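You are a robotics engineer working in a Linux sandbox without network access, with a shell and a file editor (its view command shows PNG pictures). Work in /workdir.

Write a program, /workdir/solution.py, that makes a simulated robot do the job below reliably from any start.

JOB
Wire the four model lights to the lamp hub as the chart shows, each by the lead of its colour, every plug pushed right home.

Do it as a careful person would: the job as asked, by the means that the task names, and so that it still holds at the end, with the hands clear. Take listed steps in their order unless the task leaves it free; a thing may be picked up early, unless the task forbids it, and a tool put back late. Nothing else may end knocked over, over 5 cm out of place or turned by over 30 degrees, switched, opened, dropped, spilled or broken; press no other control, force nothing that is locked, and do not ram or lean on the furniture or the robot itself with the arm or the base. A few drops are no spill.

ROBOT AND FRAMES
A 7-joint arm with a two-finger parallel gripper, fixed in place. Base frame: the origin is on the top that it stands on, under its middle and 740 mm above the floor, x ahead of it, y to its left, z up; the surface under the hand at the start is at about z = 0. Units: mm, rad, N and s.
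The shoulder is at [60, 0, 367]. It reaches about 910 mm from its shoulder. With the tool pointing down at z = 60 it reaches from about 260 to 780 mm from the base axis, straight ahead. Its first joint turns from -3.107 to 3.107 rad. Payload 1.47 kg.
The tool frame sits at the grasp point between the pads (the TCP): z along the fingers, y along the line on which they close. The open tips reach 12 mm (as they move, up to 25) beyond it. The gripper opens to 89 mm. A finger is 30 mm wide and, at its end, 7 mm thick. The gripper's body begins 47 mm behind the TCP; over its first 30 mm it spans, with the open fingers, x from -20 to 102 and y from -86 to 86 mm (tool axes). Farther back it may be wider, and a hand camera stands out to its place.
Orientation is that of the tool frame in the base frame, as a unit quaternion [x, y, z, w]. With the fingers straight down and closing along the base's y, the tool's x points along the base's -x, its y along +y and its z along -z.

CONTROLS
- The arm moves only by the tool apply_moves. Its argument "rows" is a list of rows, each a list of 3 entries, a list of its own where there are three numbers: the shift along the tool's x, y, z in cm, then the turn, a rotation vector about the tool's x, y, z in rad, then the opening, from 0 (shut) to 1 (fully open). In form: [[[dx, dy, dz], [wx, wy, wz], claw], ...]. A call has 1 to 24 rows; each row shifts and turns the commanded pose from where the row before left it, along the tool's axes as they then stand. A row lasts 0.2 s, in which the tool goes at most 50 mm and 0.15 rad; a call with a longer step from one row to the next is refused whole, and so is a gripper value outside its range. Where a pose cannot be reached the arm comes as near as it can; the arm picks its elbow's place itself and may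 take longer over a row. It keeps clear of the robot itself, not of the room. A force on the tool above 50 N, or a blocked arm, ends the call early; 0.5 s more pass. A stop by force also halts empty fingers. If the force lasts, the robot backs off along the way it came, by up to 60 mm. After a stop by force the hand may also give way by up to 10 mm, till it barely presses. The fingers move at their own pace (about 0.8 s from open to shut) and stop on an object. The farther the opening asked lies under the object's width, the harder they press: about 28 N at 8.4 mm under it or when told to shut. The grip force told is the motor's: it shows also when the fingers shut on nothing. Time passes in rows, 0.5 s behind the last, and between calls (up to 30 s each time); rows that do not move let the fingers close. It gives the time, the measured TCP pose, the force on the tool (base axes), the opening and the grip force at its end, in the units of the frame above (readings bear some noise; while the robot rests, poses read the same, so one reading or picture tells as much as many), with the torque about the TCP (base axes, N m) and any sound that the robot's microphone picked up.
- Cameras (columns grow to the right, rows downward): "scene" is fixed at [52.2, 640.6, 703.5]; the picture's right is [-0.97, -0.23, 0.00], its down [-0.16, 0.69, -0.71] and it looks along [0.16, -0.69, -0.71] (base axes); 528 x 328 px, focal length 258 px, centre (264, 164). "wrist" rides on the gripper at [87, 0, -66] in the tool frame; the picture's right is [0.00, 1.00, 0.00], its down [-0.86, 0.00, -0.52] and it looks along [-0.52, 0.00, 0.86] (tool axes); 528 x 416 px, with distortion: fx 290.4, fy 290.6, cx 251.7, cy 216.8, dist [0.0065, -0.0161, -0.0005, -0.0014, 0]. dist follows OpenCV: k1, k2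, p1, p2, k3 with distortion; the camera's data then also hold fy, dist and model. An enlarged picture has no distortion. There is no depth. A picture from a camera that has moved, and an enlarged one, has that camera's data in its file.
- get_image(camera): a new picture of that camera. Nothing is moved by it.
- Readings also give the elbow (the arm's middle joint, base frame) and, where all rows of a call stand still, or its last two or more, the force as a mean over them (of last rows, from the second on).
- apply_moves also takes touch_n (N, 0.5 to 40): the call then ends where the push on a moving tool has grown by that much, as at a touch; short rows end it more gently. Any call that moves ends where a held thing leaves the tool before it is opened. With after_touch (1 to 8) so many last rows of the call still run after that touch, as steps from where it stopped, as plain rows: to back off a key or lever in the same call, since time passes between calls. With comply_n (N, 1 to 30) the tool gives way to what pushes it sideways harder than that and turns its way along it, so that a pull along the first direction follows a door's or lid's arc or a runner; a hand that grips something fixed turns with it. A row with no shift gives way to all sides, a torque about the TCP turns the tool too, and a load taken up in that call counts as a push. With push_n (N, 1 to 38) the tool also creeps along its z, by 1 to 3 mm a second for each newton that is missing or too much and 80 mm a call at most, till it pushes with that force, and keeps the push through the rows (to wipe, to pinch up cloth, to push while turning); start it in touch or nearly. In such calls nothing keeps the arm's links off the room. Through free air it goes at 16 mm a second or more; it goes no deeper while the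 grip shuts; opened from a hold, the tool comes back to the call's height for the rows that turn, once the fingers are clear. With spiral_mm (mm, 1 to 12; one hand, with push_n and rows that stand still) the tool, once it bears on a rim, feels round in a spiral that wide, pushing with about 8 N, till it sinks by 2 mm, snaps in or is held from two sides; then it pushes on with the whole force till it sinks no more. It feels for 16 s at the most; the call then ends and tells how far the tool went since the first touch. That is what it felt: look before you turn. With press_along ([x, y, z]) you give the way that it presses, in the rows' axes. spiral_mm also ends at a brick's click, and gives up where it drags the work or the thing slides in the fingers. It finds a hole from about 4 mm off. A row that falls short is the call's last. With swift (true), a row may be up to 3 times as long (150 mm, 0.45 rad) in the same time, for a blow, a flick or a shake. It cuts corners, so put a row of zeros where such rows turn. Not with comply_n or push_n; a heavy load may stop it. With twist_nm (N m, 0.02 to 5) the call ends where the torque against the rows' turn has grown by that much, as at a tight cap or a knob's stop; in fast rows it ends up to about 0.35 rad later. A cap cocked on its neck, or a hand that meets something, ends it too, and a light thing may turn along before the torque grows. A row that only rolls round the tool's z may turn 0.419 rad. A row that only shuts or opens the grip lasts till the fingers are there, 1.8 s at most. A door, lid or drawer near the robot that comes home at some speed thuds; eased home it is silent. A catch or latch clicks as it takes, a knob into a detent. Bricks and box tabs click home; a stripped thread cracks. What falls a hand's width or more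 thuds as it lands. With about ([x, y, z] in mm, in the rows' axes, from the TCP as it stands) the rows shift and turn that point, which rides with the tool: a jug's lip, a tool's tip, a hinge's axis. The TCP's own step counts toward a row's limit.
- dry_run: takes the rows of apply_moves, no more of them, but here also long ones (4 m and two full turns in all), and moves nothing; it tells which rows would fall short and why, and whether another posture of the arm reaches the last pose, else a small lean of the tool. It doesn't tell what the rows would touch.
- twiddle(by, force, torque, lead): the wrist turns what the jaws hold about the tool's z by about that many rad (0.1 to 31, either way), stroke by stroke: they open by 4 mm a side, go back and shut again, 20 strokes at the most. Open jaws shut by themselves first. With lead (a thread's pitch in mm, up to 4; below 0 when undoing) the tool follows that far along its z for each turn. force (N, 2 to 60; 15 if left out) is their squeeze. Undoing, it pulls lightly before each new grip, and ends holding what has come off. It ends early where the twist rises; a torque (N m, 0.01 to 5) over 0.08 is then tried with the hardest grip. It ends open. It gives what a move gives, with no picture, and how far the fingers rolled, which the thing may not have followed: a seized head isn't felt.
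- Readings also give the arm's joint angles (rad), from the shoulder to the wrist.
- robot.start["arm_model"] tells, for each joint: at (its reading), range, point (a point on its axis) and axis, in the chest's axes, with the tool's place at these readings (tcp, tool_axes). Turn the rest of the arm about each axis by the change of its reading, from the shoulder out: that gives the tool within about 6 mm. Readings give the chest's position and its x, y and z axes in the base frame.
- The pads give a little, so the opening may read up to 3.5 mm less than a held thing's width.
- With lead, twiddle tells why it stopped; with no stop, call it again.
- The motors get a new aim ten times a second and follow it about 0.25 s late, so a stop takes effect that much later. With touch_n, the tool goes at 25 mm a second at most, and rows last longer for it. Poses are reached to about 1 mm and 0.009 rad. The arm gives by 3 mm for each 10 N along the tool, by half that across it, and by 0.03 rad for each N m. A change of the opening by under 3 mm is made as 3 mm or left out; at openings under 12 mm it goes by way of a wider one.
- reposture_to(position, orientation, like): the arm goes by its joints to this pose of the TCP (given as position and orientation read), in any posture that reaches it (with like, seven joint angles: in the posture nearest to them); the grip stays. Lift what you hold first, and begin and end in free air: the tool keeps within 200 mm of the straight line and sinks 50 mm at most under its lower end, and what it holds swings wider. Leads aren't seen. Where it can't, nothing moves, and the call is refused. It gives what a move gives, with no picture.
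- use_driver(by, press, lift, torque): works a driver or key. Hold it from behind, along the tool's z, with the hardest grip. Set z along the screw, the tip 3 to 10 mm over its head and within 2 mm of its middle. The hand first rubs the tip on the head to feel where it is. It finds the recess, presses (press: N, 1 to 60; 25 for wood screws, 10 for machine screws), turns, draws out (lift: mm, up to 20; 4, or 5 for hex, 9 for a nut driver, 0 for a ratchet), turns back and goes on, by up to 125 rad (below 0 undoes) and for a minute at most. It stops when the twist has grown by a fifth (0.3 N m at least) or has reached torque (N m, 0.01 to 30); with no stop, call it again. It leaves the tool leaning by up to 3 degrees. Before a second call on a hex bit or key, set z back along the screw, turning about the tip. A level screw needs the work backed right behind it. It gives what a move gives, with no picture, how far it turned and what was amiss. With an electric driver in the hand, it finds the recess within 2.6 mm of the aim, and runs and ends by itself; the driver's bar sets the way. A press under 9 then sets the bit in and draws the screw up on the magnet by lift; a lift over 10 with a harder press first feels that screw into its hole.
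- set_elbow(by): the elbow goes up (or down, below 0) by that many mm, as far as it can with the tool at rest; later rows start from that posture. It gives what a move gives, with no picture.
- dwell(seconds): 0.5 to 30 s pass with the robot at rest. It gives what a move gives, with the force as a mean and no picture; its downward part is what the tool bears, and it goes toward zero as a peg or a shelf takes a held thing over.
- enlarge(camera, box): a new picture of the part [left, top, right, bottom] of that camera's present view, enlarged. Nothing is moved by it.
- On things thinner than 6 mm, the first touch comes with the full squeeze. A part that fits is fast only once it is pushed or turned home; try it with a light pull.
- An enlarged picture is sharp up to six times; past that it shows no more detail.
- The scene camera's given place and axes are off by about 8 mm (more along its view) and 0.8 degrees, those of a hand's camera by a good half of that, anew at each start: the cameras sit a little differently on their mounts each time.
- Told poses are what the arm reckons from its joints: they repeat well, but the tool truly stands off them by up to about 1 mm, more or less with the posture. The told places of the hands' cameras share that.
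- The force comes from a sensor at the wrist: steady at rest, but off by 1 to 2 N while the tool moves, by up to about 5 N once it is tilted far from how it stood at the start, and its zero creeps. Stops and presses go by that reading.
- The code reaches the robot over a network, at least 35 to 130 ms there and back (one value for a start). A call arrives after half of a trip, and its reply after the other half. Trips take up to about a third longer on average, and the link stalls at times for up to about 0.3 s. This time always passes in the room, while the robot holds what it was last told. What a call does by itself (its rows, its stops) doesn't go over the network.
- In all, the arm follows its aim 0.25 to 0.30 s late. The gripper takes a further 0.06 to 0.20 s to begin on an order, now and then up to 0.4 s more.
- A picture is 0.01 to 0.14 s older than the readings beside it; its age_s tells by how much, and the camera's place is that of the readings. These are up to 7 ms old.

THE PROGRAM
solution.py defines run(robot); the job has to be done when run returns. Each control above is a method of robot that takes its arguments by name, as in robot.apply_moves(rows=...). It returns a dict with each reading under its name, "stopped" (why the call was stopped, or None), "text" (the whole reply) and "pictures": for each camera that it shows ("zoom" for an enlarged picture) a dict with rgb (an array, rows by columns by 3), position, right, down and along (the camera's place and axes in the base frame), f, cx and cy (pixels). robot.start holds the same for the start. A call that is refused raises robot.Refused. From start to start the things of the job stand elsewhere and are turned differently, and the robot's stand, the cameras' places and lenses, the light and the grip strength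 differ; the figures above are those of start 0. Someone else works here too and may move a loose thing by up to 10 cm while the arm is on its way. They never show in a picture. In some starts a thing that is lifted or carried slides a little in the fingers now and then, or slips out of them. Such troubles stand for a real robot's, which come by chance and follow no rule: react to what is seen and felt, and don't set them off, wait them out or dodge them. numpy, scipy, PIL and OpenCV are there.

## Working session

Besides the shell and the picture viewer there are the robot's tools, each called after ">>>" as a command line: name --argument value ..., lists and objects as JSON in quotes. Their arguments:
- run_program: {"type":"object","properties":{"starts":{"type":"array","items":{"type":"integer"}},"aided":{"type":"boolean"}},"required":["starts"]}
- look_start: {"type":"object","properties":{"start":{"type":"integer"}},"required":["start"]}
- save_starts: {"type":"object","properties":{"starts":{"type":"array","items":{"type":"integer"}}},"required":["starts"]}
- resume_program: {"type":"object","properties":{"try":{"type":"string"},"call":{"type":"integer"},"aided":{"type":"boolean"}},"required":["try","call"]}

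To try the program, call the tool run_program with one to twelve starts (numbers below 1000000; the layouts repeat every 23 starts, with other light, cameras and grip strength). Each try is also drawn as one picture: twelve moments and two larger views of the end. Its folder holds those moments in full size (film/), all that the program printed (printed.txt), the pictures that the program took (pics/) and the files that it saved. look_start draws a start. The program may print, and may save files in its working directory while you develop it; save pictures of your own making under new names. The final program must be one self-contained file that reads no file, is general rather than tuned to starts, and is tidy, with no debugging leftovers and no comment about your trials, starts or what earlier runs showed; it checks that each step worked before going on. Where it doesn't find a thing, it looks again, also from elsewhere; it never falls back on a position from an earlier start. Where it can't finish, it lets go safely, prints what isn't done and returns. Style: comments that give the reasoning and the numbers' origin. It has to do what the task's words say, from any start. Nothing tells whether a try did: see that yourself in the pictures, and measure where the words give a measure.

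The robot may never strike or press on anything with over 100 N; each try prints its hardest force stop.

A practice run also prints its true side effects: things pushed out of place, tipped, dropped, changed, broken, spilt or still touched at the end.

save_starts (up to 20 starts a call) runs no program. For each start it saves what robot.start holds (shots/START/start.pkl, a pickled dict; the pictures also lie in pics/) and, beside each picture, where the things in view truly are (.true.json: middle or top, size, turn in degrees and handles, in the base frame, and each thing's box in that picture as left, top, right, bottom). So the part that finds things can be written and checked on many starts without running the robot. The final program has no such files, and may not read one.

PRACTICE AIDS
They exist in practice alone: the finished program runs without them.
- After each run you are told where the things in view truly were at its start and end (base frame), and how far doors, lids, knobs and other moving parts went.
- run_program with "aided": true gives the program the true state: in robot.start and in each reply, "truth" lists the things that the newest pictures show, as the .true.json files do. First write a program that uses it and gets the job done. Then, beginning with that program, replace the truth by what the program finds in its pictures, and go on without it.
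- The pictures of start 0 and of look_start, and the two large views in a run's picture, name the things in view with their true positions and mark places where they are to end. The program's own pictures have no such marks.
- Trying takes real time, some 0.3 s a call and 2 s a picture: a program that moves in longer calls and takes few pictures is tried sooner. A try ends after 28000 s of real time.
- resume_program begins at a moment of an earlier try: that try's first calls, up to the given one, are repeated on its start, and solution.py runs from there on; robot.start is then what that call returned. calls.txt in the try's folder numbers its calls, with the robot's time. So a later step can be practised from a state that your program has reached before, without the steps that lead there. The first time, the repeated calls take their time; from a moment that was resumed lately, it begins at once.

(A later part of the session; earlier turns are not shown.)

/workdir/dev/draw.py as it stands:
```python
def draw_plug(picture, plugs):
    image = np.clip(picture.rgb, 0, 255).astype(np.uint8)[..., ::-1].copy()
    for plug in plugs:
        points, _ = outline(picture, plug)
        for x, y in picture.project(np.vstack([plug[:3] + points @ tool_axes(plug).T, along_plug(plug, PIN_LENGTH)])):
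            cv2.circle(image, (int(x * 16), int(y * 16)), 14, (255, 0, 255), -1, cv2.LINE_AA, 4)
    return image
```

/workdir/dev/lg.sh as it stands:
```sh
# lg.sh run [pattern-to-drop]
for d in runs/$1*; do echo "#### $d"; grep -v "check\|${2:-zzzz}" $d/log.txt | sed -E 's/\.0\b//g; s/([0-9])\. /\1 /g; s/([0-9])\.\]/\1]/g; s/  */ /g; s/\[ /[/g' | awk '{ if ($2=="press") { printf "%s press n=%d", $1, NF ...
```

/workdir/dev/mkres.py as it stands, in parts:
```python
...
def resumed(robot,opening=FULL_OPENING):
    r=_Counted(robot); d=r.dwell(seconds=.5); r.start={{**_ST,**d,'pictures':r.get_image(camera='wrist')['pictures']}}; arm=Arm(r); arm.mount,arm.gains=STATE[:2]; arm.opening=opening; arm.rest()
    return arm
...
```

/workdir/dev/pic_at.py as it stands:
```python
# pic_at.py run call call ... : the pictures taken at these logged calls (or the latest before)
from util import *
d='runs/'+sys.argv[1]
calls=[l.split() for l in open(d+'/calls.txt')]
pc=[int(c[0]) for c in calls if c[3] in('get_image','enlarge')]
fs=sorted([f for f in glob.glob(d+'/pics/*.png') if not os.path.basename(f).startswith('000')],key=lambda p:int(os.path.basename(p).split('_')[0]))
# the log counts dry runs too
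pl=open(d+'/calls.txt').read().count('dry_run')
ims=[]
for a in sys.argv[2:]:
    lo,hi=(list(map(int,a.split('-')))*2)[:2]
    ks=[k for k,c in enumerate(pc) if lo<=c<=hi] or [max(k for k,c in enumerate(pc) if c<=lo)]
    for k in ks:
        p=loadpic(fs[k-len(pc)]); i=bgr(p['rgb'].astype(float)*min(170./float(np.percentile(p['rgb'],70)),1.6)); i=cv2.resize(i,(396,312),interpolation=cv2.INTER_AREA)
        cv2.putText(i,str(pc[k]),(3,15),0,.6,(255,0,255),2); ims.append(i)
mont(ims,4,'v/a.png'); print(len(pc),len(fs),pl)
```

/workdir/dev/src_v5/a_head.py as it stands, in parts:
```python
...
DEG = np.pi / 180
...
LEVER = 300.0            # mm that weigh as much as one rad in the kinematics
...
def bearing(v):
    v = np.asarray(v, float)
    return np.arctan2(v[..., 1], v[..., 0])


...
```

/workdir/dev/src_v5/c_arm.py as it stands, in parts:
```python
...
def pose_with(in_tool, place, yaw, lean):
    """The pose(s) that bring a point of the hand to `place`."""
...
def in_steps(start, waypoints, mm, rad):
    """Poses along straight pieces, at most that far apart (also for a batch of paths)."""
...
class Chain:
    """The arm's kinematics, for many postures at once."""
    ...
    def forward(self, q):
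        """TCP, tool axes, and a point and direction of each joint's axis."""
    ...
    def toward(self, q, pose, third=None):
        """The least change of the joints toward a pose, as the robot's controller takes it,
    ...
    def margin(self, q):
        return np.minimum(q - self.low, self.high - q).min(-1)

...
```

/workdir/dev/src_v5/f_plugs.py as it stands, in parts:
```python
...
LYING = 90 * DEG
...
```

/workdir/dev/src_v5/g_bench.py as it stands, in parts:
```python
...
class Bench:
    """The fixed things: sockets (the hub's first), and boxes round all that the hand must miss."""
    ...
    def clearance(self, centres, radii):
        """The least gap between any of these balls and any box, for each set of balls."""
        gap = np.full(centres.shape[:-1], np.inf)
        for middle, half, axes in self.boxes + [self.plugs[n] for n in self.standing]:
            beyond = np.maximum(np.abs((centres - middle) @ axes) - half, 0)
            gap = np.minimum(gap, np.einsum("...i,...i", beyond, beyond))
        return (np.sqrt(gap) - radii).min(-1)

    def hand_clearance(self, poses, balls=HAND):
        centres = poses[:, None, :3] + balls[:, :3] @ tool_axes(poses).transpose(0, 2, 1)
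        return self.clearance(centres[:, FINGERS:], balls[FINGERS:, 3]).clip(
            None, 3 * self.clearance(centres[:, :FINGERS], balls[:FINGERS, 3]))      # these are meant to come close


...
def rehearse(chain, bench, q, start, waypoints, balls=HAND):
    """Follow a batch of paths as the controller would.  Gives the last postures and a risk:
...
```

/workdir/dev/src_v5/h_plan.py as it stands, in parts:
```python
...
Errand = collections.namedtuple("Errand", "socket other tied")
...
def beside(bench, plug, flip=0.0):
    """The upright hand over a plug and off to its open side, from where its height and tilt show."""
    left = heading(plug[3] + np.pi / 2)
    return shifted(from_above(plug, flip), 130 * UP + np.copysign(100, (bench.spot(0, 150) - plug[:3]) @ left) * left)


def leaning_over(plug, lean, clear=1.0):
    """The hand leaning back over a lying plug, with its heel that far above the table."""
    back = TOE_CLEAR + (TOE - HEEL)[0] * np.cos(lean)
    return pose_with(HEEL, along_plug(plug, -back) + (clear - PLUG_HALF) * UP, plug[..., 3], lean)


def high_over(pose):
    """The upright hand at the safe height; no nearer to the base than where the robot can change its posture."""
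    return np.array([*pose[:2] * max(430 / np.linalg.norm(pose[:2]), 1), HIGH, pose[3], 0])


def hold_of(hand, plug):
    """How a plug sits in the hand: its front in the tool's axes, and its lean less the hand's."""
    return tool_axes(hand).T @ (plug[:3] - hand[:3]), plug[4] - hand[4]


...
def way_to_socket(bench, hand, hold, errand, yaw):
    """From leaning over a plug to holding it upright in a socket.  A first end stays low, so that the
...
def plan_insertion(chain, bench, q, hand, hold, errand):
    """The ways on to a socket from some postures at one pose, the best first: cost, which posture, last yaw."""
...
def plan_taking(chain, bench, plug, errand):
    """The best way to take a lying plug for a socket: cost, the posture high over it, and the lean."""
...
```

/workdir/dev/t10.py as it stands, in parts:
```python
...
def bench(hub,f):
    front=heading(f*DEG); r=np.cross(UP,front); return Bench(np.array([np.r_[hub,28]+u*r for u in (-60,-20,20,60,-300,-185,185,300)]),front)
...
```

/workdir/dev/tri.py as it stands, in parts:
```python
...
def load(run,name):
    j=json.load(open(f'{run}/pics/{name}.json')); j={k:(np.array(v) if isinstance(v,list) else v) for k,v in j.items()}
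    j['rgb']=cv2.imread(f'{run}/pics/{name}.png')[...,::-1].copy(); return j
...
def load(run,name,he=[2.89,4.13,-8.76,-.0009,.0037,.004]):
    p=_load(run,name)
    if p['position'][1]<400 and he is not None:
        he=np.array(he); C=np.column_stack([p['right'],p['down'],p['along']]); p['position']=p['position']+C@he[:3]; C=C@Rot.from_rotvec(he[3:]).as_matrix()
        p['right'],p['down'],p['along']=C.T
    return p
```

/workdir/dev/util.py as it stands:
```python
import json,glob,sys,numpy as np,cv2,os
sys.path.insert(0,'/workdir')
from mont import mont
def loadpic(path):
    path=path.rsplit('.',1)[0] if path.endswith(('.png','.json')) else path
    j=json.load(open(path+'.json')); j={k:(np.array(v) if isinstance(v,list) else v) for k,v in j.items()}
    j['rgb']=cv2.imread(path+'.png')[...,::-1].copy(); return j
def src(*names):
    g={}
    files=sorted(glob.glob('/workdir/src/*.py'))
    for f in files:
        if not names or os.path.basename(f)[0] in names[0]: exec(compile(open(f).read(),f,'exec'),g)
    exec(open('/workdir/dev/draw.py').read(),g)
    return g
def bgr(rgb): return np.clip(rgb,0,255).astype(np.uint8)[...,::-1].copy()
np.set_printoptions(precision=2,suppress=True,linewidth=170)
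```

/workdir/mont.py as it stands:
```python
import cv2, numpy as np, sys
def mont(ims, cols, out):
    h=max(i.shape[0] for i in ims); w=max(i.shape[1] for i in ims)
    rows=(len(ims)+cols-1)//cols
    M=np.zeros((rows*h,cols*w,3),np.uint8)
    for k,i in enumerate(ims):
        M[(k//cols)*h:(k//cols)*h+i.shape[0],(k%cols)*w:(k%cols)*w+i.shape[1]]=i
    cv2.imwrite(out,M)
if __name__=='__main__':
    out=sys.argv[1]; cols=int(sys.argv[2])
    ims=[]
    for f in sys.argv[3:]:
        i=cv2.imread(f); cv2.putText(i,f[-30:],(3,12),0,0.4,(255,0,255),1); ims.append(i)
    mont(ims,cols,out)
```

View /workdir/v/a.png

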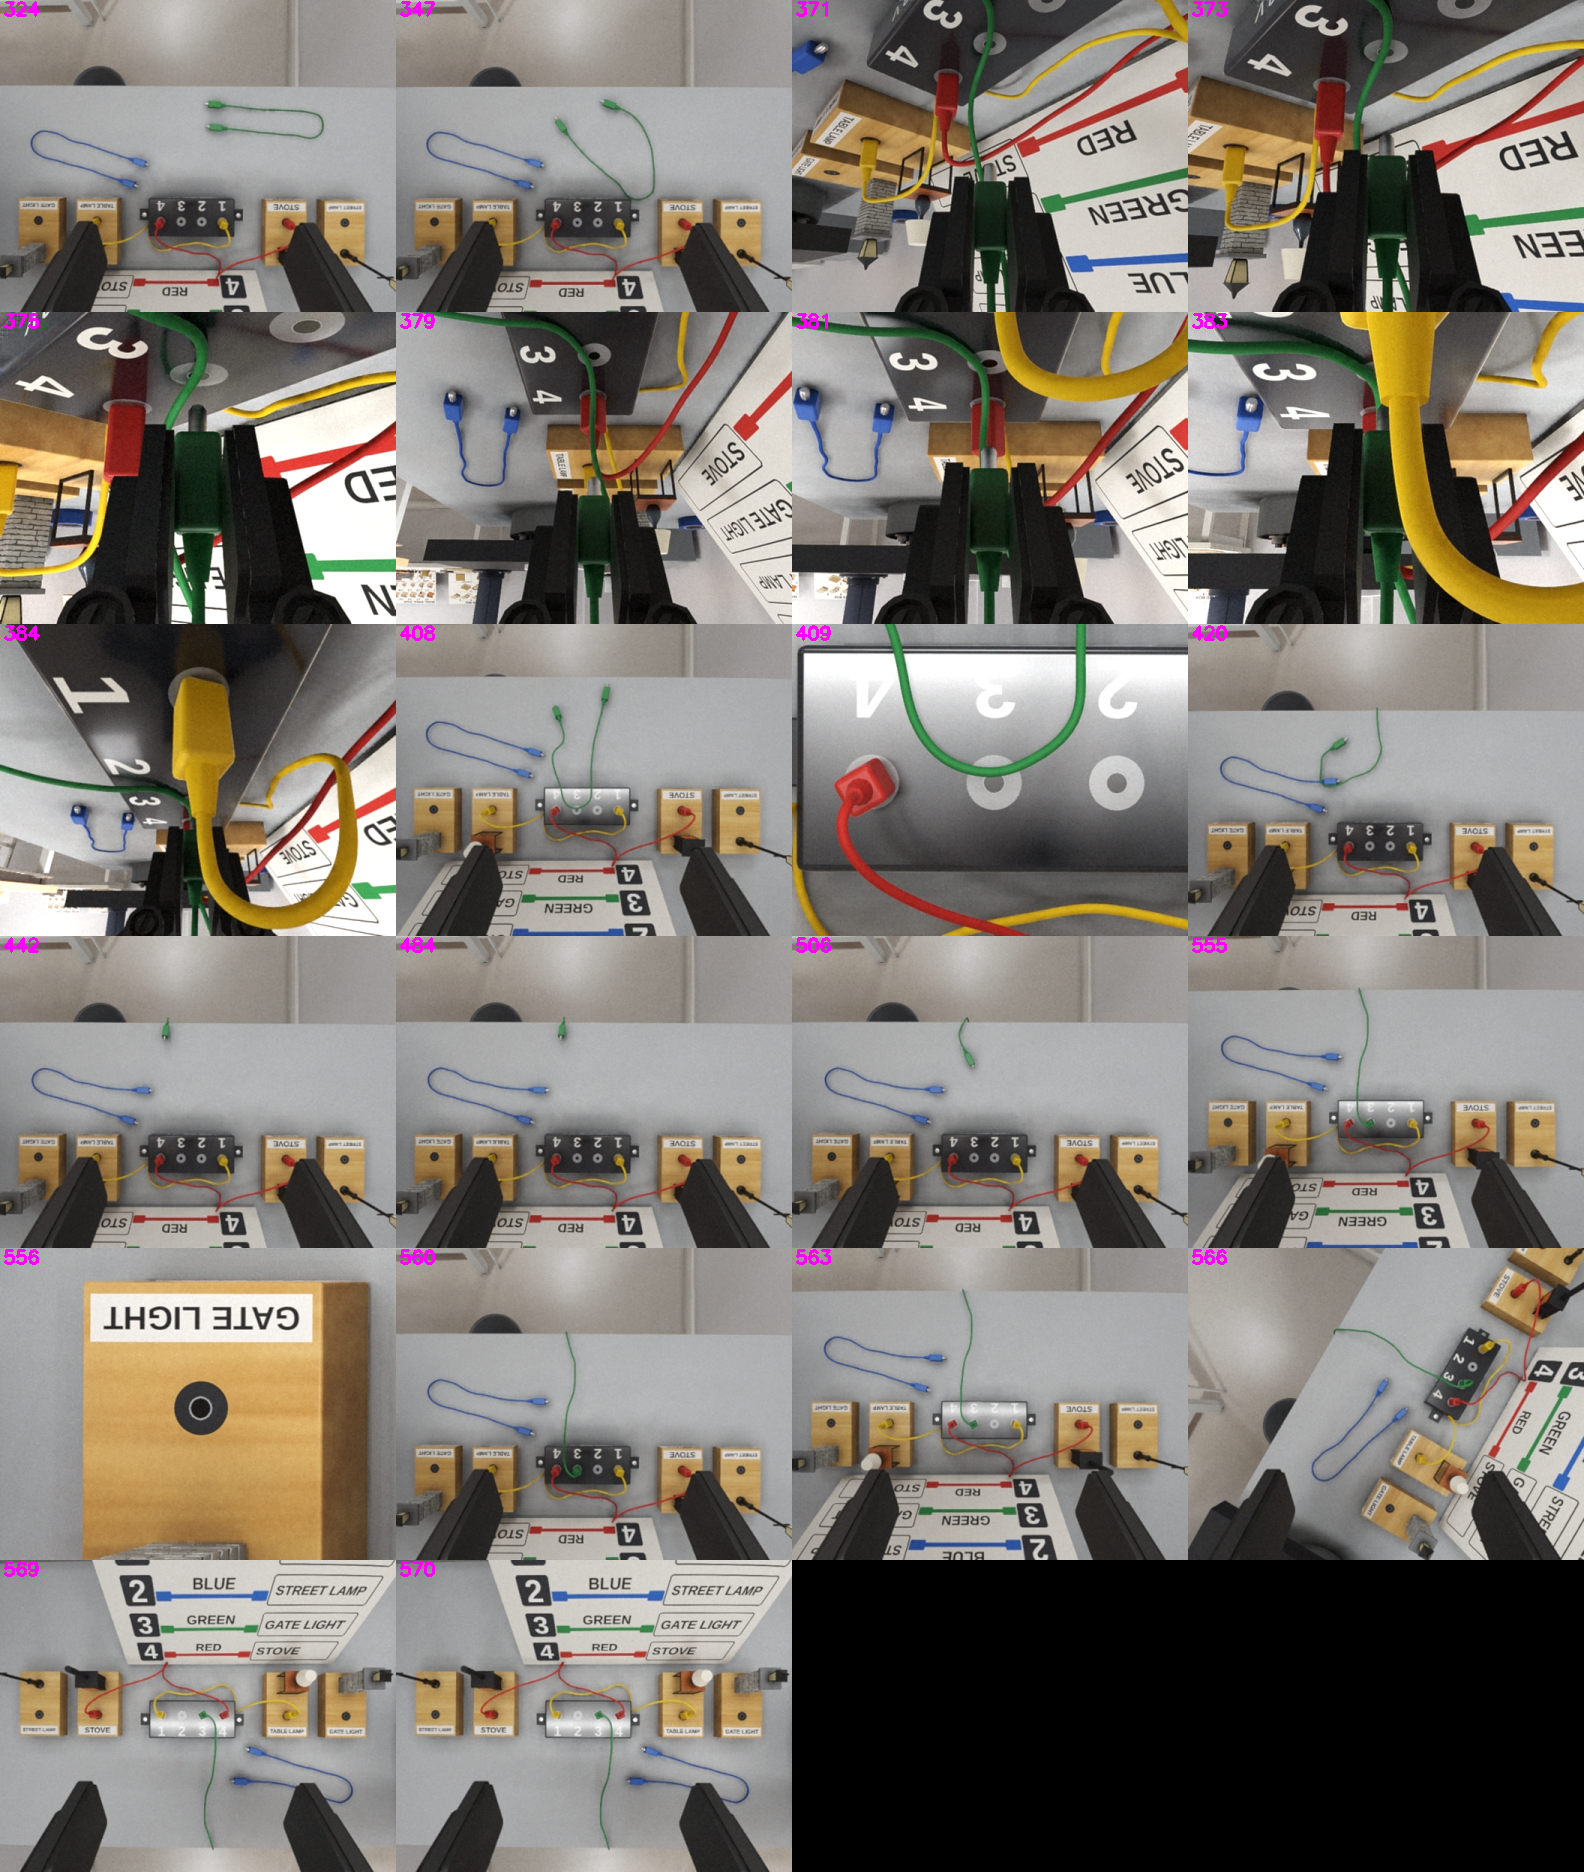

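```bash
cd /workdir && for s in 48 49 51 68; do sh dev/lg.sh 042_start$s "sight\|hold\|held\|old\|rim\|press\|seated\|found\|SLID" 260 | grep -B7 -A4 TROUBLE; done | cut -c1-120
```

```text
[349] loose [502 100 4] [135 92] 1 True [0 0.3 0.3 0.8 0.8 1.8 2.2]
[349] plan [1.8 100 ] 60
[362] insert 1.7 [135 40 76]
[367] yaw 40
[375] covers [[0, 0, 0], [0, 0, 0], [0.2, 0.2, 0.2], [0, 0, 0]]
[375] yaw -0
[383] covers [[0, 0.42, 0.64], [0, 0, 0], [0.1, 0.14, 0], [0, 0.04, 0.03]]
[383] TROUBLE 2 2 another lead's cord lies on the socket
[404] == 2 2
[414] loose [606 152 4] [82 91] 1 True [0 0.3 0.3 0.8 0.8 1.8 2.2]
[415] loose [509 110 4] [142 91] 0.91 True [0 0.3 0.3 0.8 0.8 1.8 2.2]
[415] plan [2.2] 60
--
[578] moving 3.16 45 0 [622 40] [-5 10]
[600] loose [624 39 5] [10 88] 1 True [0 0.3 0.3 0.8 0.8 1.8 2.2]
[601] loose [553 20 5] [347 90] 0.89 False [0 0.3 0.8 1.1 1.4 2.4 3 ]
[601] plan [2.1] 60
[614] insert 1.65 [11 -0 103]
[619] yaw -0
[627] covers [[0.29, 0.55, 0.91], [0, 0, 0], [0, 0, 0], [0, 0, 0]]
[627] TROUBLE 1 1 another lead's cord lies on the socket
[643] == 1 1
[653] loose [620 49 4] [14 93] 1 True [0 0.3 0.3 0.8 0.8 1.8 2.2]
[654] loose [559 33 4] [35 91] 1 False [0.6 0.9 0.8 1 0.8 1.8 2.3]
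[654] plan [] None
--
[677] loose [727 54 5] [52 90] 1 True [0 0.3 0.3 0.8 0.8 1.8 2.2]
[677] plan [3.4 1.9] 52
[690] insert 0.83 [52 100 74]
[695] yaw 100
[703] covers [[0, 0, 0], [0, 0.28, 0.37], [0, 0, 0], [0, 0, 0]]
[703] yaw 70
[711] covers [[0, 0, 0], [0.26, 0, 0.3], [0, 0, 0], [0, 0, 0]]
[711] TROUBLE 1 1 the plug's cord hangs over the socket
[732] == 1 1
[737] port [0 0.14 0 0 ]
[737] brush False 90
[749] loose [631 65 5] [7 90] 0.81 True [0 0.3 0.3 0.8 0.8 2.2 2.2]
[507] moving 2.68 48 0 [374 474] [33 35]
[529] loose [355 395 4] [10 86] 1 True [0 0.3 0.4 0.8 1.2 2.3 2.2]
[530] loose [375 475 6] [35 90] 1 True [0 0.3 0.3 0.8 0.8 1.8 2.2]
[530] plan [2.7 2.3] 60
[543] insert 1.88 [35 45 156]
[548] yaw 45
[556] covers [[0.44, 0.81, 1], [0, 0, 0], [0, 0, 0], [0, 0, 0]]
[556] TROUBLE 1 1 another lead's cord lies on the socket
[572] == 1 1
[582] loose [362 428 4] [71 91] 0.87 False [0.5 0.8 0.8 0.8 1.3 2.2 3 ]
[583] loose [371 479 7] [40 90] 0.66 True [0 0.3 0.3 0.8 0.8 2 2.2]
[583] plan [3.7] 52
[583] moving 2.29 34 0 [374 474] [40 35]
[605] loose [362 428 4] [71 91] 0.88 False [0.5 0.8 0.8 0.9 1.1 2.3 3.2]
[606] loose [373 477 7] [40 90] 0.66 True [0 0.3 0.3 0.8 0.8 1.9 2.2]
[606] plan [3.6] 52
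[617] TROUBLE 1 1 the fingers shut to 18.4 mm, not on a plug
[623] == 1 1
[633] loose [362 428 4] [71 91] 0.9 False [0.5 0.8 0.8 0.9 1.2 2.3 3.2]
[634] loose [372 478 7] [41 90] 0.66 True [0 0.3 0.3 0.8 0.8 2 2.2]
[634] plan [] None
[606] moving 3.38 61 0 [562 -22] [336 309]
[628] loose [562 -22 5] [309 90] 1 True [0 0.3 0.3 0.8 0.8 1.8 2.2]
[629] loose [396 -12 3] [235 91] 0.93 True [0 0.3 0.3 0.8 0.8 1.8 2.2]
[629] plan [2.6 3.8] 60
[642] insert 2.65 [309 359 132]
[647] yaw 359
[655] covers [[0.37, 0.83, 1], [0, 0, 0], [0, 0, 0], [0, 0, 0]]
[655] TROUBLE 1 1 another lead's cord lies on the socket
[671] == 1 1
[681] loose [562 -15 4] [333 89] 1 True [0 0.3 0.3 0.8 0.8 2.4 2.2]
[682] loose [394 -8 5] [196 94] 1 True [0 0.3 0.3 0.8 0.8 1.8 2.2]
[682] plan [2.7] 60
[387] insert 1.39 [132 50 86]
[392] yaw 50
[400] covers [[0, 0, 0], [0, 0, 0], [0.22, 0.23, 0.23], [0, 0, 0]]
[400] yaw 0
[408] covers [[0, 0, 0.57], [0, 0, 0], [0.19, 0.19, 0.19], [0, 0, 0]]
[408] yaw 170
[417] covers [[0, 0, 0], [0, 0, 0], [0, 0, 0], [0.02, 0.1, 0.38]]
[417] TROUBLE 2 2 another lead's cord lies on the socket
[444] == 2 2
[454] loose [493 53 5] [186 90] 0.75 True [0 0.3 0.3 0.8 0.8 1.8 2.2]
[455] loose [581 151 4] [77 92] 1 True [0 0.3 0.3 0.8 0.8 1.8 2.2]
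[455] plan [10.2] 45
```

```bash
cd /workdir && python3 dev/pic_at.py 042_start48 348 371-376 599 623-628 676 699-712 731 && cp v/a.png v/a1.png; sh dev/lg.sh 042_start51 "sight\|hold\|held\|old\|rim\|press\|seated\|found\|SLID" 260 | grep -B6 -A1 "TROUBLE 2"; sh dev/lg.sh 042_start48 "sight\|held\|old\|rim\|press\|seated\|SLID" 260 | grep -B9 -A1 "no safe"
```

```text
205 205 14
[493] plan [0.9] 60
[500] found [495.9 103.3 6.6] [135 89.9] 1 0.93
[506] insert 0.74 [135 70 -0]
[512] yaw 70
[538] == 1 1
[548] loose [540 -26 5] [355 88] 1 True [0 0.6 0.3 1.5 0.8 1.8 3.3]
[549] loose [552 21 5] [-4 91] 1 True [0 0.3 0.3 0.8 0.8 1.8 2.2]
[549] plan [5] 52
[556] found [539.4 -25.3 7 ] [355.3 89.7] 1 0.94
[561] TROUBLE 1 1 no safe way to the socket was found
[567] == 1 1
```

View /workdir/v/a1.png

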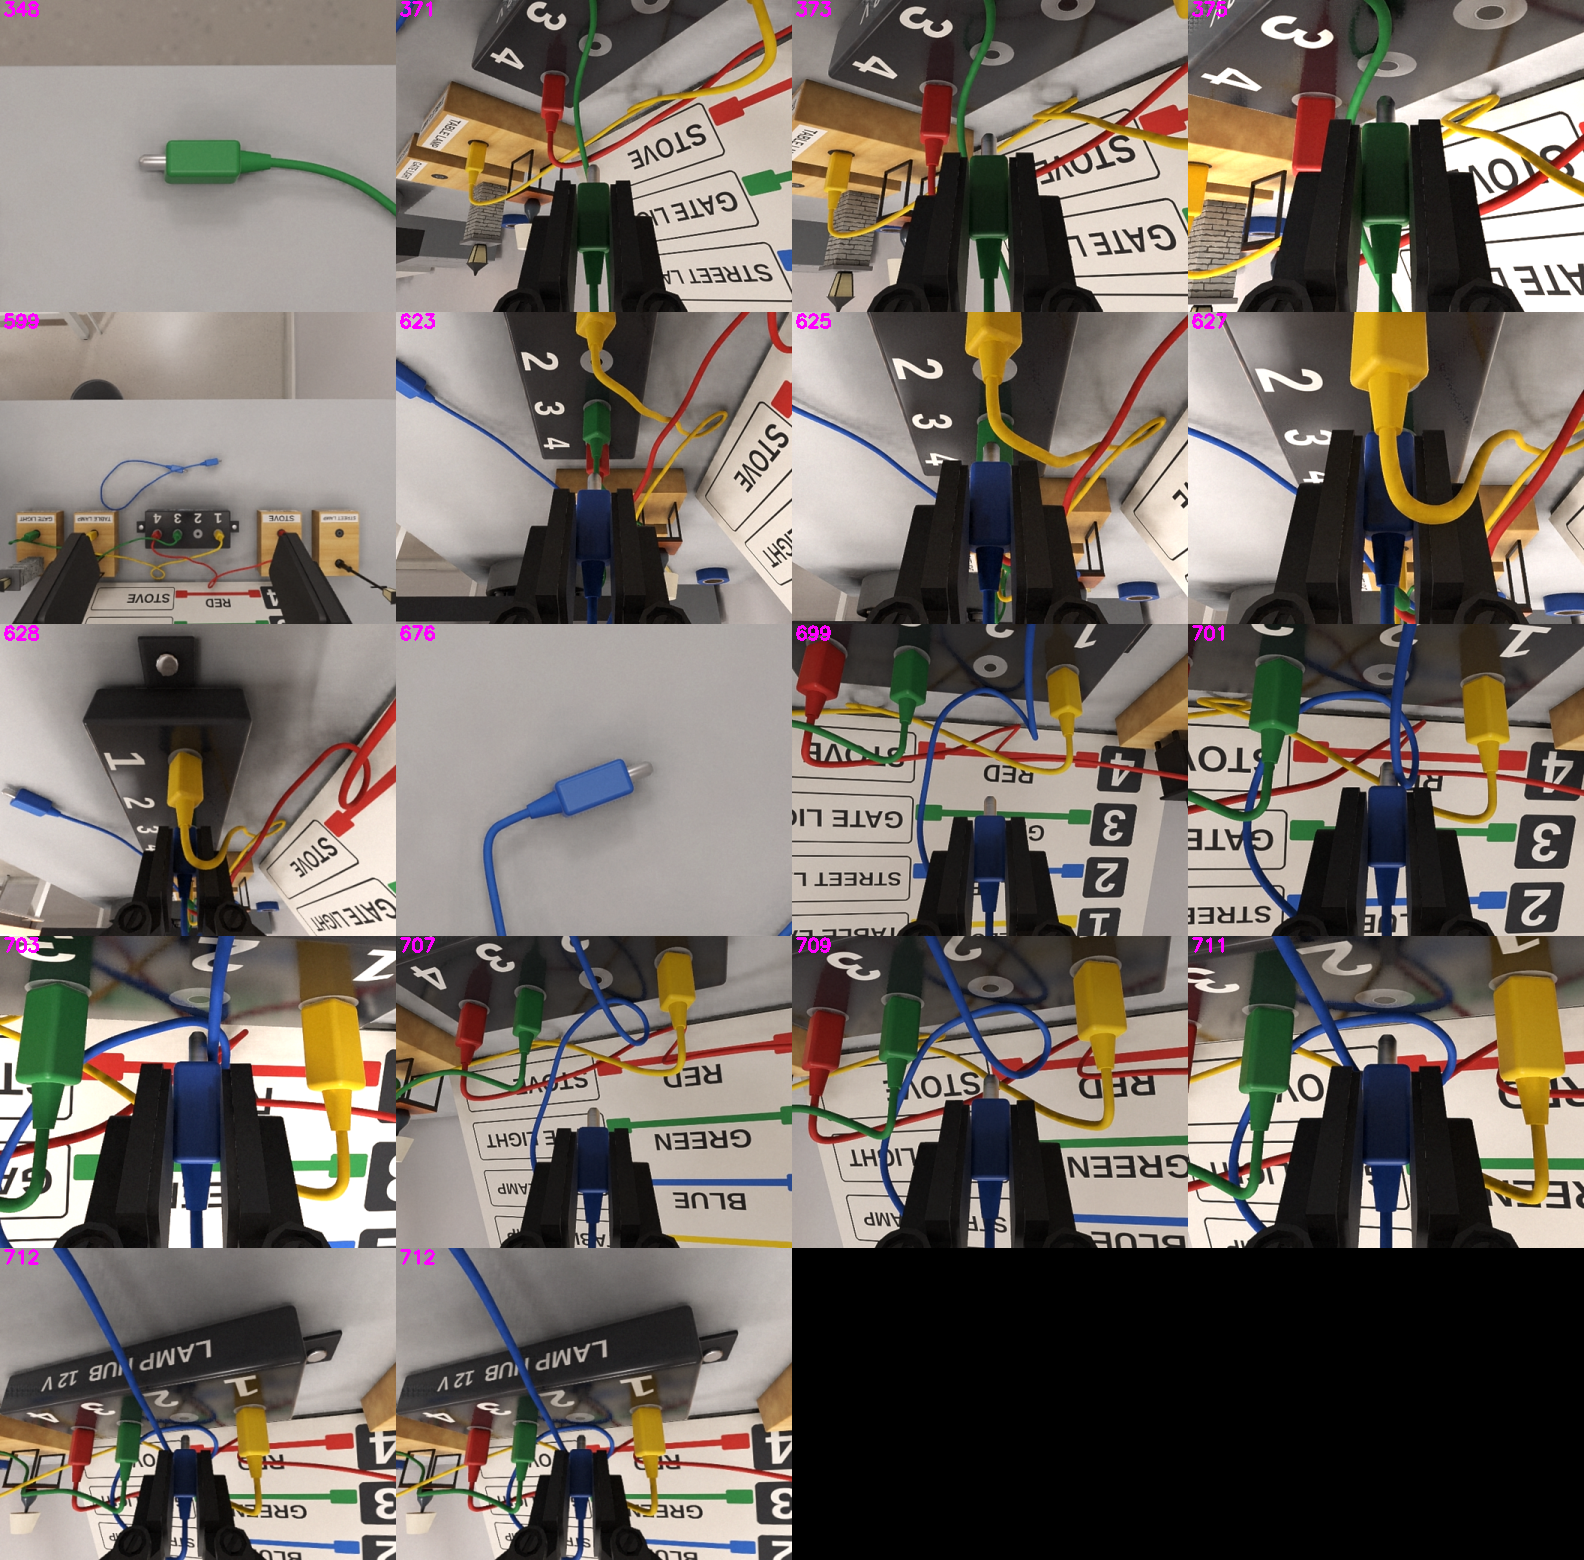

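```bash
cd /workdir && sh dev/lg.sh 042_start51 "sight\|held\|old\|rim\|press\|seated\|SLID" 260 | grep -B7 "no safe" | cut -c1-120; cat runs/042_start*/log.txt | grep "old\|seated" | grep -v hold | sed -E 's/\[ +/[/g; s/  +/ /g' | awk '/old/{o=$5} /seated/{print o, $5, $6,$7}' | tr -d ']' | tr '\n' ';'
```

```text
[375] found [502.3 54.5 8 ] [149.7 89.9] 0.98 0.93
[381] insert 1.03 [150 99 65]
[386] yaw 99
[412] == 2 7
[422] loose [545 125 3] [94 90] 1 True [0 0.3 0.3 0.8 0.8 1.8 2.2]
[422] plan [2.4] 52
[429] found [542.4 125.4 8.2] [94.1 89.8] 0.96 0.93
[434] TROUBLE 2 7 no safe way to the socket was found
--
[450] loose [547 125 2] [93 90] 1 True [0 0.3 0.3 0.8 0.8 1.8 2.2]
[450] plan [2.4] 52
[450] moving 3.02 18 0 [483 99] [93 69]
[457] found [544.7 124.4 5.6] [93.7 89.7] 0.92 0.91
[472] loose [483 100 4] [81 93] 0.99 True [0 0.3 0.3 0.8 0.8 1.8 2.2]
[472] plan [3.2] 52
[479] found [480.5 99.8 7 ] [80.6 89.9] 1 0.93
[484] TROUBLE 2 7 no safe way to the socket was found
[490] == 2 7
[500] loose [483 100 3] [82 94] 1 True [0 0.3 0.3 0.8 0.8 1.8 2.2]
[500] plan [3] 52
[507] found [481.2 99.8 7 ] [82.4 90 ] 1 0.91
[512] TROUBLE 2 7 no safe way to the socket was found
0.2 0.2 1.0 True;0.2 0.2 1.0 True;0.5 0.5 0.96 True;0.8 0.5 0.9 True;0.2 0.2 1.0 True;-0.1 0.  0.66;0.6 0.8 0.96 True;0.8 0.7 0.96 True;0.9 0.5 1.0 True;-0.1 -0.2 1.0 True;0.2 0.1 1.0 True;-0.1 -0.3 0.95 True;0.4 0.2 0.98 True;0.2 -0.  0.72;2.6 2.7 0.9 True;0.2 0.2 0.85 True;0. 0.1 1.0 True;0. 0.1 1.0 True;-0.4 -0.3 1.0 True;-0.2 0. 1.0 True;-0. -0.  0.87;-0.1 0.  0.99;-0.3 -0.1 0.7 True;-0.1 0.1 1.0 True;0.1 -0.  1.0;0.2 0.2 1.0 True;-0.2 -0.2 1.0 True;0.3 0.5 0.91 True;-0.3 -0.  0.97;0.5 0.1 1.0 True;-0.1 0.  0.7;0.1 0.3 1.0 True;1. 0.6 1.0 True;0.3 0.3 0.97 True;-0.1 -0.4 1.0 True;0.1 0.2 0.99 True;0.2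 -0.  0.92;-0.2 0.2 0.98 True;0.1 -0.1 0.66 True;0.5 0.5 1.0 True;0.1 0.1 1.0 True;0.4 0.7 0.96 True;-0.3 -0.2 1.0 True;0.2 0.2 0.95 True;0.4 -0.1 0.89 True;0.8 1.1 0.98 True;1.3 1. 0.62 True;-0.4 0.1 1.0 True;0.3 0.3 1.0 True;0.5 0.7 1.0 True;-0.4 -0.3 1.0 True;-0. 0.2 1.0 True;-0.1 -0.2 0.98 True;0.4 0.5 1.0 True;-0.2 -0.1 1.0 True;0.7 0.8 0.94 True;0.5 0.8 0.95 True;1.2 0.9 1.0 True;0.5 0.4 1.0 True;0.3 0.2 0.9 True;-0.2 0.1 1.0 True;0.2 0.3 1.0 True;0. 0.  1.0;
```

```bash
cd /workdir && ls dev runs/042_start51 | head -120 | tr '\n' ' '; echo; sed -n 425,440p runs/042_start51/calls.txt | cut -c1-250; grep -A3 "^\[429\]\|^\[479\]\|^\[507\]" runs/042_start51/log.txt; cat dev/mkres.py dev/x10.py; cat dev/util.py
```

```text
dev: base.py dbg.py draw.py e1.py e2.py e3.py e4.py ends.py first.py fits.py give.py k0.py lg.sh mkres.py mkv.sh old_spot.py over.py own.py pic_at.py show.py src_v1 src_v2 src_v3 src_v4 src_v5 t1.py t10.py t11.py t12.py t13.py t14.py t15.py t16.py t2.py t20.py t21.py t3.py t30.py t4.py t5.py t6.py t7.py t8.py t9.py tri.py util.py x1.py x10.py x2.py x3.py x4.py x5.py x6.py x7.py x8.py x9.py  runs/042_start51: cal.pkl calls.txt film film.png fits.pkl log.txt pics printed.txt solution.py start.pkl state_122.pkl state_177.pkl state_255.pkl state_334.pkl state_412.pkl state_44.pkl state_440.pkl state_490.pkl state_518.pkl state_595.pkl state_671.pkl state_757.pkl 
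425 684.6 s dwell
426 686.6 s apply_moves
427 686.7 s enlarge
428 689.1 s apply_moves
429 689.2 s enlarge
430 691.7 s apply_moves
431 694.3 s apply_moves
432 695.4 s apply_moves
433 696.6 s apply_moves
434 696.7 s enlarge
435 697.1 s get_image
436 698.2 s apply_moves
437 700.0 s apply_moves
438 701.5 s apply_moves
439 702.9 s apply_moves
440 705.6 s apply_moves
[429] found [542.4 125.4   8.2] [94.1 89.8] 0.96 0.93
[434] hold -1.1 12.8 [-0.   0.6  0.4] [ 3.2  0.6 39.6] 37.7 1.0
[434] TROUBLE 2 7 no safe way to the socket was found
[440] == 2 7
--
[479] found [480.5  99.8   7. ] [80.6 89.9] 1.0 0.93
[484] hold -0.8 12.8 [-0.   0.4  0.5] [ 3.4  0.4 39.8] 37.7 0.98
[484] TROUBLE 2 7 no safe way to the socket was found
[490] == 2 7
--
[507] found [481.2  99.8   7. ] [82.4 90. ] 1.0 0.91
[512] hold -0.7 13.1 [-0.   0.1  0.3] [ 3.3  0.1 39.6] 37.8 1.0
[512] TROUBLE 2 7 no safe way to the socket was found
[518] == 2 7
# usage: mkres.py run_dir script [state.pkl] -> solution.py that can be resumed
import sys,pickle,base64,glob,re,numpy as np
d,script=sys.argv[1:3]
n=int(re.search(r'start(\d+)',d).group(1))
sys.path.insert(0,'dev'); from util import loadpic
st=pickle.load(open('shots/0/start.pkl','rb'))
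import os
if os.path.exists(d+'/start.pkl'): st=pickle.load(open(d+'/start.pkl','rb'))
else: st=pickle.load(open(f'shots/{n}/start.pkl','rb'))
st={k:v for k,v in st.items() if k not in('pictures','text')}
state=pickle.load(open(sys.argv[3] if len(sys.argv)>3 else d+'/cal.pkl','rb'))
blob=base64.b64encode(pickle.dumps((st,state))).decode()
code=''.join(open(f).read() for f in sorted(glob.glob('src/*.py')))+open('dev/dbg.py').read()
code+=f'''
import base64
_ST,STATE=pickle.loads(base64.b64decode("{blob}"))
def resumed(robot,opening=FULL_OPENING):
    r=_Counted(robot); d=r.dwell(seconds=.5); r.start={{**_ST,**d,'pictures':r.get_image(camera='wrist')['pictures']}}; arm=Arm(r); arm.mount,arm.gains=STATE[:2]; arm.opening=opening; arm.rest()
    return arm
'''+open(script).read()
open('solution.py','w').write(code)
def run(robot):
    arm=resumed(robot,STATE[8])
    bench=Bench(STATE[2],STATE[3]); bench.standing|=STATE[6]
    w=Wiring(arm,bench,STATE[4],STATE[5]); w.home|=STATE[6]; w.hand.aim_error=STATE[7]
    print(w.wire())
import json,glob,sys,numpy as np,cv2,os
sys.path.insert(0,'/workdir')
from mont import mont
def loadpic(path):
    path=path.rsplit('.',1)[0] if path.endswith(('.png','.json')) else path
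    j=json.load(open(path+'.json')); j={k:(np.array(v) if isinstance(v,list) else v) for k,v in j.items()}
    j['rgb']=cv2.imread(path+'.png')[...,::-1].copy(); return j
def src(*names):
    g={}
    files=sorted(glob.glob('/workdir/src/*.py'))
    for f in files:
        if not names or os.path.basename(f)[0] in names[0]: exec(compile(open(f).read(),f,'exec'),g)
    exec(open('/workdir/dev/draw.py').read(),g)
    return g
def bgr(rgb): return np.clip(rgb,0,255).astype(np.uint8)[...,::-1].copy()
np.set_printoptions(precision=2,suppress=True,linewidth=170)
```

```bash
cd /workdir && cat > dev/t31.py <<'E'
from util import *
import pickle
g=src('abcdefgh'); globals().update(g); g['log']=print
d='runs/042_start51'
st=pickle.load(open(d+'/start.pkl','rb')); S=pickle.load(open(d+'/state_412.pkl','rb'))
chain=Chain(st); bench=Bench(S[2],S[3]); bench.standing|=S[6]
er=Errand(bench.sockets[7],bench.sockets[2],True)
plug=np.array([542.4,125.4,bench.table+6.5,94*DEG,LYING])
c,post,lean=plan_taking(chain,bench,plug,er); print(c,post,lean/DEG,bench.table)
top=high_over(beside(bench,plug)); grasp=leaning_over(plug,lean)
q,risk=rehearse(chain,bench,post[None],top,[beside(bench,plug),leaning_over(plug,lean,41),grasp]); print(q,risk,hold_of(grasp,plug))
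for hold in (hold_of(grasp,plug),(np.array([3.2,.6,39.6]),37.7*DEG)):
    cost,_,yaw=plan_insertion(chain,bench,q,grasp,hold,er); print(cost,yaw/DEG)
    yaws=bearing(bench.front)+np.arange(-90,91,10)*DEG
    print(bench.hand_clearance(pose_with(hold[0],er.socket,yaws,-hold[1])))
E
python3 dev/t31.py; cat runs/042_start51/pics/$(ls runs/042_start51/pics | tail -2 | head -1) | head -30 | tr -d '\n ' | cut -c1-400
```

```text
2.4332901793600676 [-0.65 -0.39  0.8   2.21  0.29  1.23 -1.63] 52.0 -1.3119591619788729
[[-1.01  1.28  0.9   1.94 -0.12  0.64 -1.93]] [0.05] (array([ 3.17,  0.  , 39.32]), np.float64(0.6632251157578452))
[1.24 1.6 ] [29.48 19.48]
[-13.12   2.87  13.64  15.34   4.33  -7.45 -18.   -18.   -18.   -18.   -39.44 -48.   -48.   -48.   -48.   -48.   -48.   -38.75 -18.25]
[1.25 1.6 ] [29.48 19.48]
[-12.51   3.38  14.19  15.45   3.79  -8.04 -18.   -18.   -18.   -18.   -40.37 -48.   -48.   -48.   -48.   -48.   -48.   -38.78 -19.  ]
{"position":[461.1,-85.0,460.6],"right":[1.0,-0.0053,-0.0012],"down":[-0.0053,-1.0,0.0005],"along":[-0.0012,-0.0006,-1.0],"f":1705.1,"cx":-960.9,"cy":124.5,"age_s":0.086}
```

```bash
cd /workdir && cat > dev/x11.py <<'E'
def run(robot):
    arm=resumed(robot,0.0)
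    print(arm.joints, arm.pose, arm.reply['elbow'])
E
python3 dev/mkres.py runs/042_start51 dev/x11.py runs/042_start51/state_412.pkl
```

```text
(no output)
```

>>> resume_program --try "042_start51" --call 434

```text
start 51: the program ran to its end; ended at 699 s after 3 calls; force stops 0; side effects: green lead a is still touched; picture: runs/043_start51/film.png
truly, at the start (base frame, mm): blue lead middle [247.0, 49.0, 2.0]; blue plug middle [375.0, 6.0, 7.0], turned -29.0 degrees; blue plug middle [345.0, -32.0, 7.0], turned -16.0 degrees; red lead middle [335.0, -10.0, 4.0]; red plug middle [441.0, 62.0, 7.0], turned 33.0 degrees; red plug middle [461.0, 18.0, 7.0], turned 43.0 degrees; yellow lead middle [677.0, -16.0, 2.0]; yellow plug middle [545.0, 11.0, 7.0], turned 178.0 degrees; yellow plug middle [552.0, -38.0, 7.0], turned 26.0 degrees; green lead middle [687.0, 125.0, 2.0]; green plug middle [553.0, 109.0, 7.0], turned 117.0 degrees; green plug middle [575.0, 65.0, 7.0], turned 135.0 degrees; wiring chart middle [439.0, -307.0, 133.0], turned 180.0 degrees
truly, at the end (base frame, mm): blue lead middle [259.0, 44.0, 2.0]; blue plug middle [376.0, 6.0, 7.0], turned -95.0 degrees; red lead middle [523.0, -149.0, 60.0]; yellow lead middle [397.0, -152.0, 49.0]; green lead middle [538.0, -74.0, 23.0]; green plug middle [544.0, 112.0, 7.0], turned -152.0 degrees; wiring chart middle [439.0, -307.0, 133.0], turned 180.0 degrees
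[-0.96  1.22  0.86  1.94  0.01  0.64 -2.02] [545.4   92.5   26.9    1.64   0.91] [257.2, -212.9, 435.0]
```

```bash
cd /workdir && cat >> dev/t31.py <<'E'
print('---')
hand=np.array([545.4,92.5,26.9,1.64,.91]); hold=(np.array([3.2,.6,39.6]),37.7*DEG)
for q in (np.array([[-0.96,1.22,0.86,1.94,0.01,0.64,-2.02]]),q):
  print(plan_insertion(chain,bench,q,hand,hold,er))
  start=hand
  for pose in in_steps(hand,way_to_socket(bench,hand,hold,er,30*DEG),30,.18):
    before,length=q,0.02+np.linalg.norm((pose-start)/[LEVER,LEVER,LEVER,1,1])
    for _ in range(3):
        ch,miss=chain.toward(q,pose); q=q+ch
    _,_,pts,ax=chain.forward(q); fo=pts[:,5,None]-ax[:,4,None]*np.array([0,100,200])[:,None]
    print(pose.round(1),q[0],bench.hand_clearance(pose[None]).round(),bench.clearance(fo,55).round(),chain.margin(q),miss.round(1),(np.abs(q-before).max()/length).round(1)); start=pose
  break
print(chain.low,chain.high)
E
python3 dev/t31.py | sed -n '/---/,$p'
```

```text
---
(array([129.37, 157.23]), array([0, 0]), array([0.34, 0.51]))
[545.4  92.5  46.9   1.6   0.9] [-0.98  1.18  0.89  1.97  0.02  0.65 -2.  ] [34.] [97.] [0.88] [0.] 0.5
[545.4  92.5  66.9   1.6   0.9] [-1.01  1.13  0.92  2.    0.03  0.67 -1.98] [44.] [108.] [0.93] [0.] 0.5
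[545.1  97.1  90.4   1.6   0.8] [-0.96  0.97  0.92  2.08  0.02  0.61 -1.87] [93.] [145.] [1.08] [0.] 0.9
[544.8 101.8 113.9   1.6   0.6] [-0.89  0.8   0.92  2.13 -0.    0.58 -1.75] [138.] [184.] [1.03] [0.] 0.9
[544.4 106.4 137.4   1.6   0.5] [-0.81  0.64  0.89  2.16 -0.03  0.59 -1.63] [173.] [207.] [1.] [0.1] 0.8
[544.1 111.  160.9   1.6   0.3] [-0.71  0.5   0.85  2.16 -0.08  0.63 -1.49] [198.] [211.] [1.] [0.1] 0.7
[543.8 115.6 184.3   1.6   0.2] [-0.6   0.4   0.8   2.14 -0.17  0.71 -1.35] [225.] [215.] [1.02] [0.1] 0.8
[531.8  92.  197.1   1.6   0.2] [-0.68  0.32  0.84  2.19 -0.11  0.73 -1.42] [218.] [208.] [0.97] [0.] 0.7
[519.8  68.3 209.8   1.6   0.1] [-0.76  0.23  0.87  2.23 -0.04  0.75 -1.5 ] [213.] [202.] [0.92] [0.] 0.7
[507.8  44.6 222.5   1.6   0.1] [-0.84  0.13  0.9   2.27  0.04  0.79 -1.59] [204.] [197.] [0.89] [0.] 0.8
[495.7  20.9 235.2   1.6   0.1] [-0.9   0.03  0.9   2.3   0.12  0.83 -1.69] [195.] [194.] [0.86] [0.] 0.8
[483.7  -2.8 247.9   1.6   0.1] [-0.94 -0.06  0.88  2.33  0.19  0.87 -1.79] [189.] [191.] [0.83] [0.] 0.8
[471.7 -26.5 260.6   1.6   0.1] [-0.96 -0.14  0.84  2.34  0.24  0.92 -1.88] [188.] [190.] [0.82] [0.] 0.7
[459.7 -50.2 273.3   1.6   0.1] [-0.98 -0.21  0.79  2.35  0.26  0.97 -1.95] [188.] [190.] [0.81] [0.] 0.6
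[447.7 -73.9 286.    1.6   0.1] [-0.99 -0.26  0.74  2.36  0.27  1.01 -2.01] [182.] [190.] [0.8] [0.] 0.5
[435.7 -97.6 298.7   1.6   0. ] [-1.01 -0.3   0.69  2.36  0.27  1.05 -2.06] [180.] [189.] [0.8] [0.] 0.5
[ 423.7 -121.3  311.4    1.6    0. ] [-1.03 -0.33  0.64  2.35  0.25  1.08 -2.11] [180.] [190.] [0.81] [0.] 0.4
[ 411.6 -144.9  324.1    1.6    0. ] [-1.06 -0.35  0.6   2.34  0.23  1.12 -2.16] [167.] [191.] [0.82] [0.] 0.4
[ 399.6 -168.6  336.8    1.6    0. ] [-1.08 -0.37  0.56  2.32  0.21  1.14 -2.2 ] [153.] [194.] [0.84] [0.] 0.4
[ 399.6 -168.6  310.4    1.6    0. ] [-1.08 -0.34  0.58  2.38  0.21  1.06 -2.2 ] [140.] [180.] [0.78] [0.] 0.8
[ 399.6 -168.6  284.     1.6    0. ] [-1.09 -0.3   0.6   2.43  0.2   0.98 -2.19] [130.] [167.] [0.73] [0.] 0.8
[ 399.6 -168.6  257.6    1.6    0. ] [-1.09 -0.25  0.62  2.47  0.19  0.89 -2.17] [115.] [155.] [0.69] [0.] 0.8
[ 399.6 -168.6  231.1    1.6    0. ] [-1.1  -0.2   0.64  2.51  0.16  0.8  -2.15] [99.] [145.] [0.65] [0.] 0.8
[ 399.6 -168.6  204.7    1.6    0. ] [-1.12 -0.12  0.66  2.54  0.12  0.7  -2.11] [76.] [136.] [0.62] [0.] 0.9
[ 399.6 -168.6  178.3    1.6    0. ] [-1.14 -0.04  0.68  2.56  0.04  0.61 -2.05] [55.] [129.] [0.6] [0.] 0.9
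[ 387.4 -142.3  174.6    1.6   -0.2] [-1.1  -0.15  0.77  2.69 -0.1   0.51 -1.81] [45.] [107.] [0.47] [0.3] 1.2
[ 375.1 -116.   171.     1.6   -0.3] [-1.09 -0.26  0.92  2.78 -0.26  0.48 -1.52] [48.] [92.] [0.38] [0.1] 1.4
[362.8 -89.6 167.3   1.6  -0.5] [-1.1  -0.36  1.11  2.82 -0.36  0.51 -1.26] [64.] [79.] [0.34] [0.4] 1.3
[350.6 -63.3 163.7   1.6  -0.7] [-1.1  -0.44  1.34  2.82 -0.39  0.6  -1.03] [86.] [68.] [0.34] [0.2] 1.1
[322.1 -68.1 162.2   1.4  -0.7] [-1.05 -0.44  1.3   2.84 -0.29  0.7  -0.97] [82.] [64.] [0.32] [0.] 0.4
[293.6 -72.9 160.8   1.2  -0.7] [-1.02 -0.45  1.26  2.85 -0.2   0.78 -0.91] [66.] [60.] [0.31] [0.] 0.4
[265.1 -77.8 159.3   1.   -0.7] [-1.   -0.46  1.22  2.88 -0.12  0.85 -0.85] [52.] [55.] [0.28] [0.] 0.4
[236.6 -82.6 157.9   0.9  -0.7] [-0.99 -0.48  1.17  2.9  -0.05  0.91 -0.81] [37.] [50.] [0.25] [0.] 0.3
[208.1 -87.4 156.4   0.7  -0.7] [-0.99 -0.5   1.11  2.94  0.02  0.96 -0.76] [24.] [44.] [0.22] [0.] 0.3
[179.6 -92.2 155.    0.5  -0.7] [-1.01 -0.53  1.05  2.98  0.07  1.   -0.73] [22.] [37.] [0.18] [0.] 0.3
[179.6 -92.2 131.2   0.5  -0.7] [-1.15 -0.4   1.18  2.98 -0.    0.87 -0.63] [17.] [40.] [0.18] [0.2] 1.5
[179.6 -92.2 107.5   0.5  -0.7] [-1.44 -0.25  1.4   2.97 -0.18  0.77 -0.47] [10.] [48.] [0.18] [0.6] 2.9
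[179.6 -92.2  83.7   0.5  -0.7] [-2.   -0.24  1.94  2.96 -0.23  0.66 -0.41] [10.] [59.] [0.2] [12.2] 5.6
[179.6 -92.2  60.    0.5  -0.7] [-2.22 -0.39  2.24  2.94 -0.05  0.54 -0.51] [15.] [66.] [0.22] [0.7] 3.0
[-3.05 -2.02 -3.05 -0.05 -3.05 -1.66 -3.05] [3.05 2.06 3.05 3.16 3.05 3.11 3.05]
```

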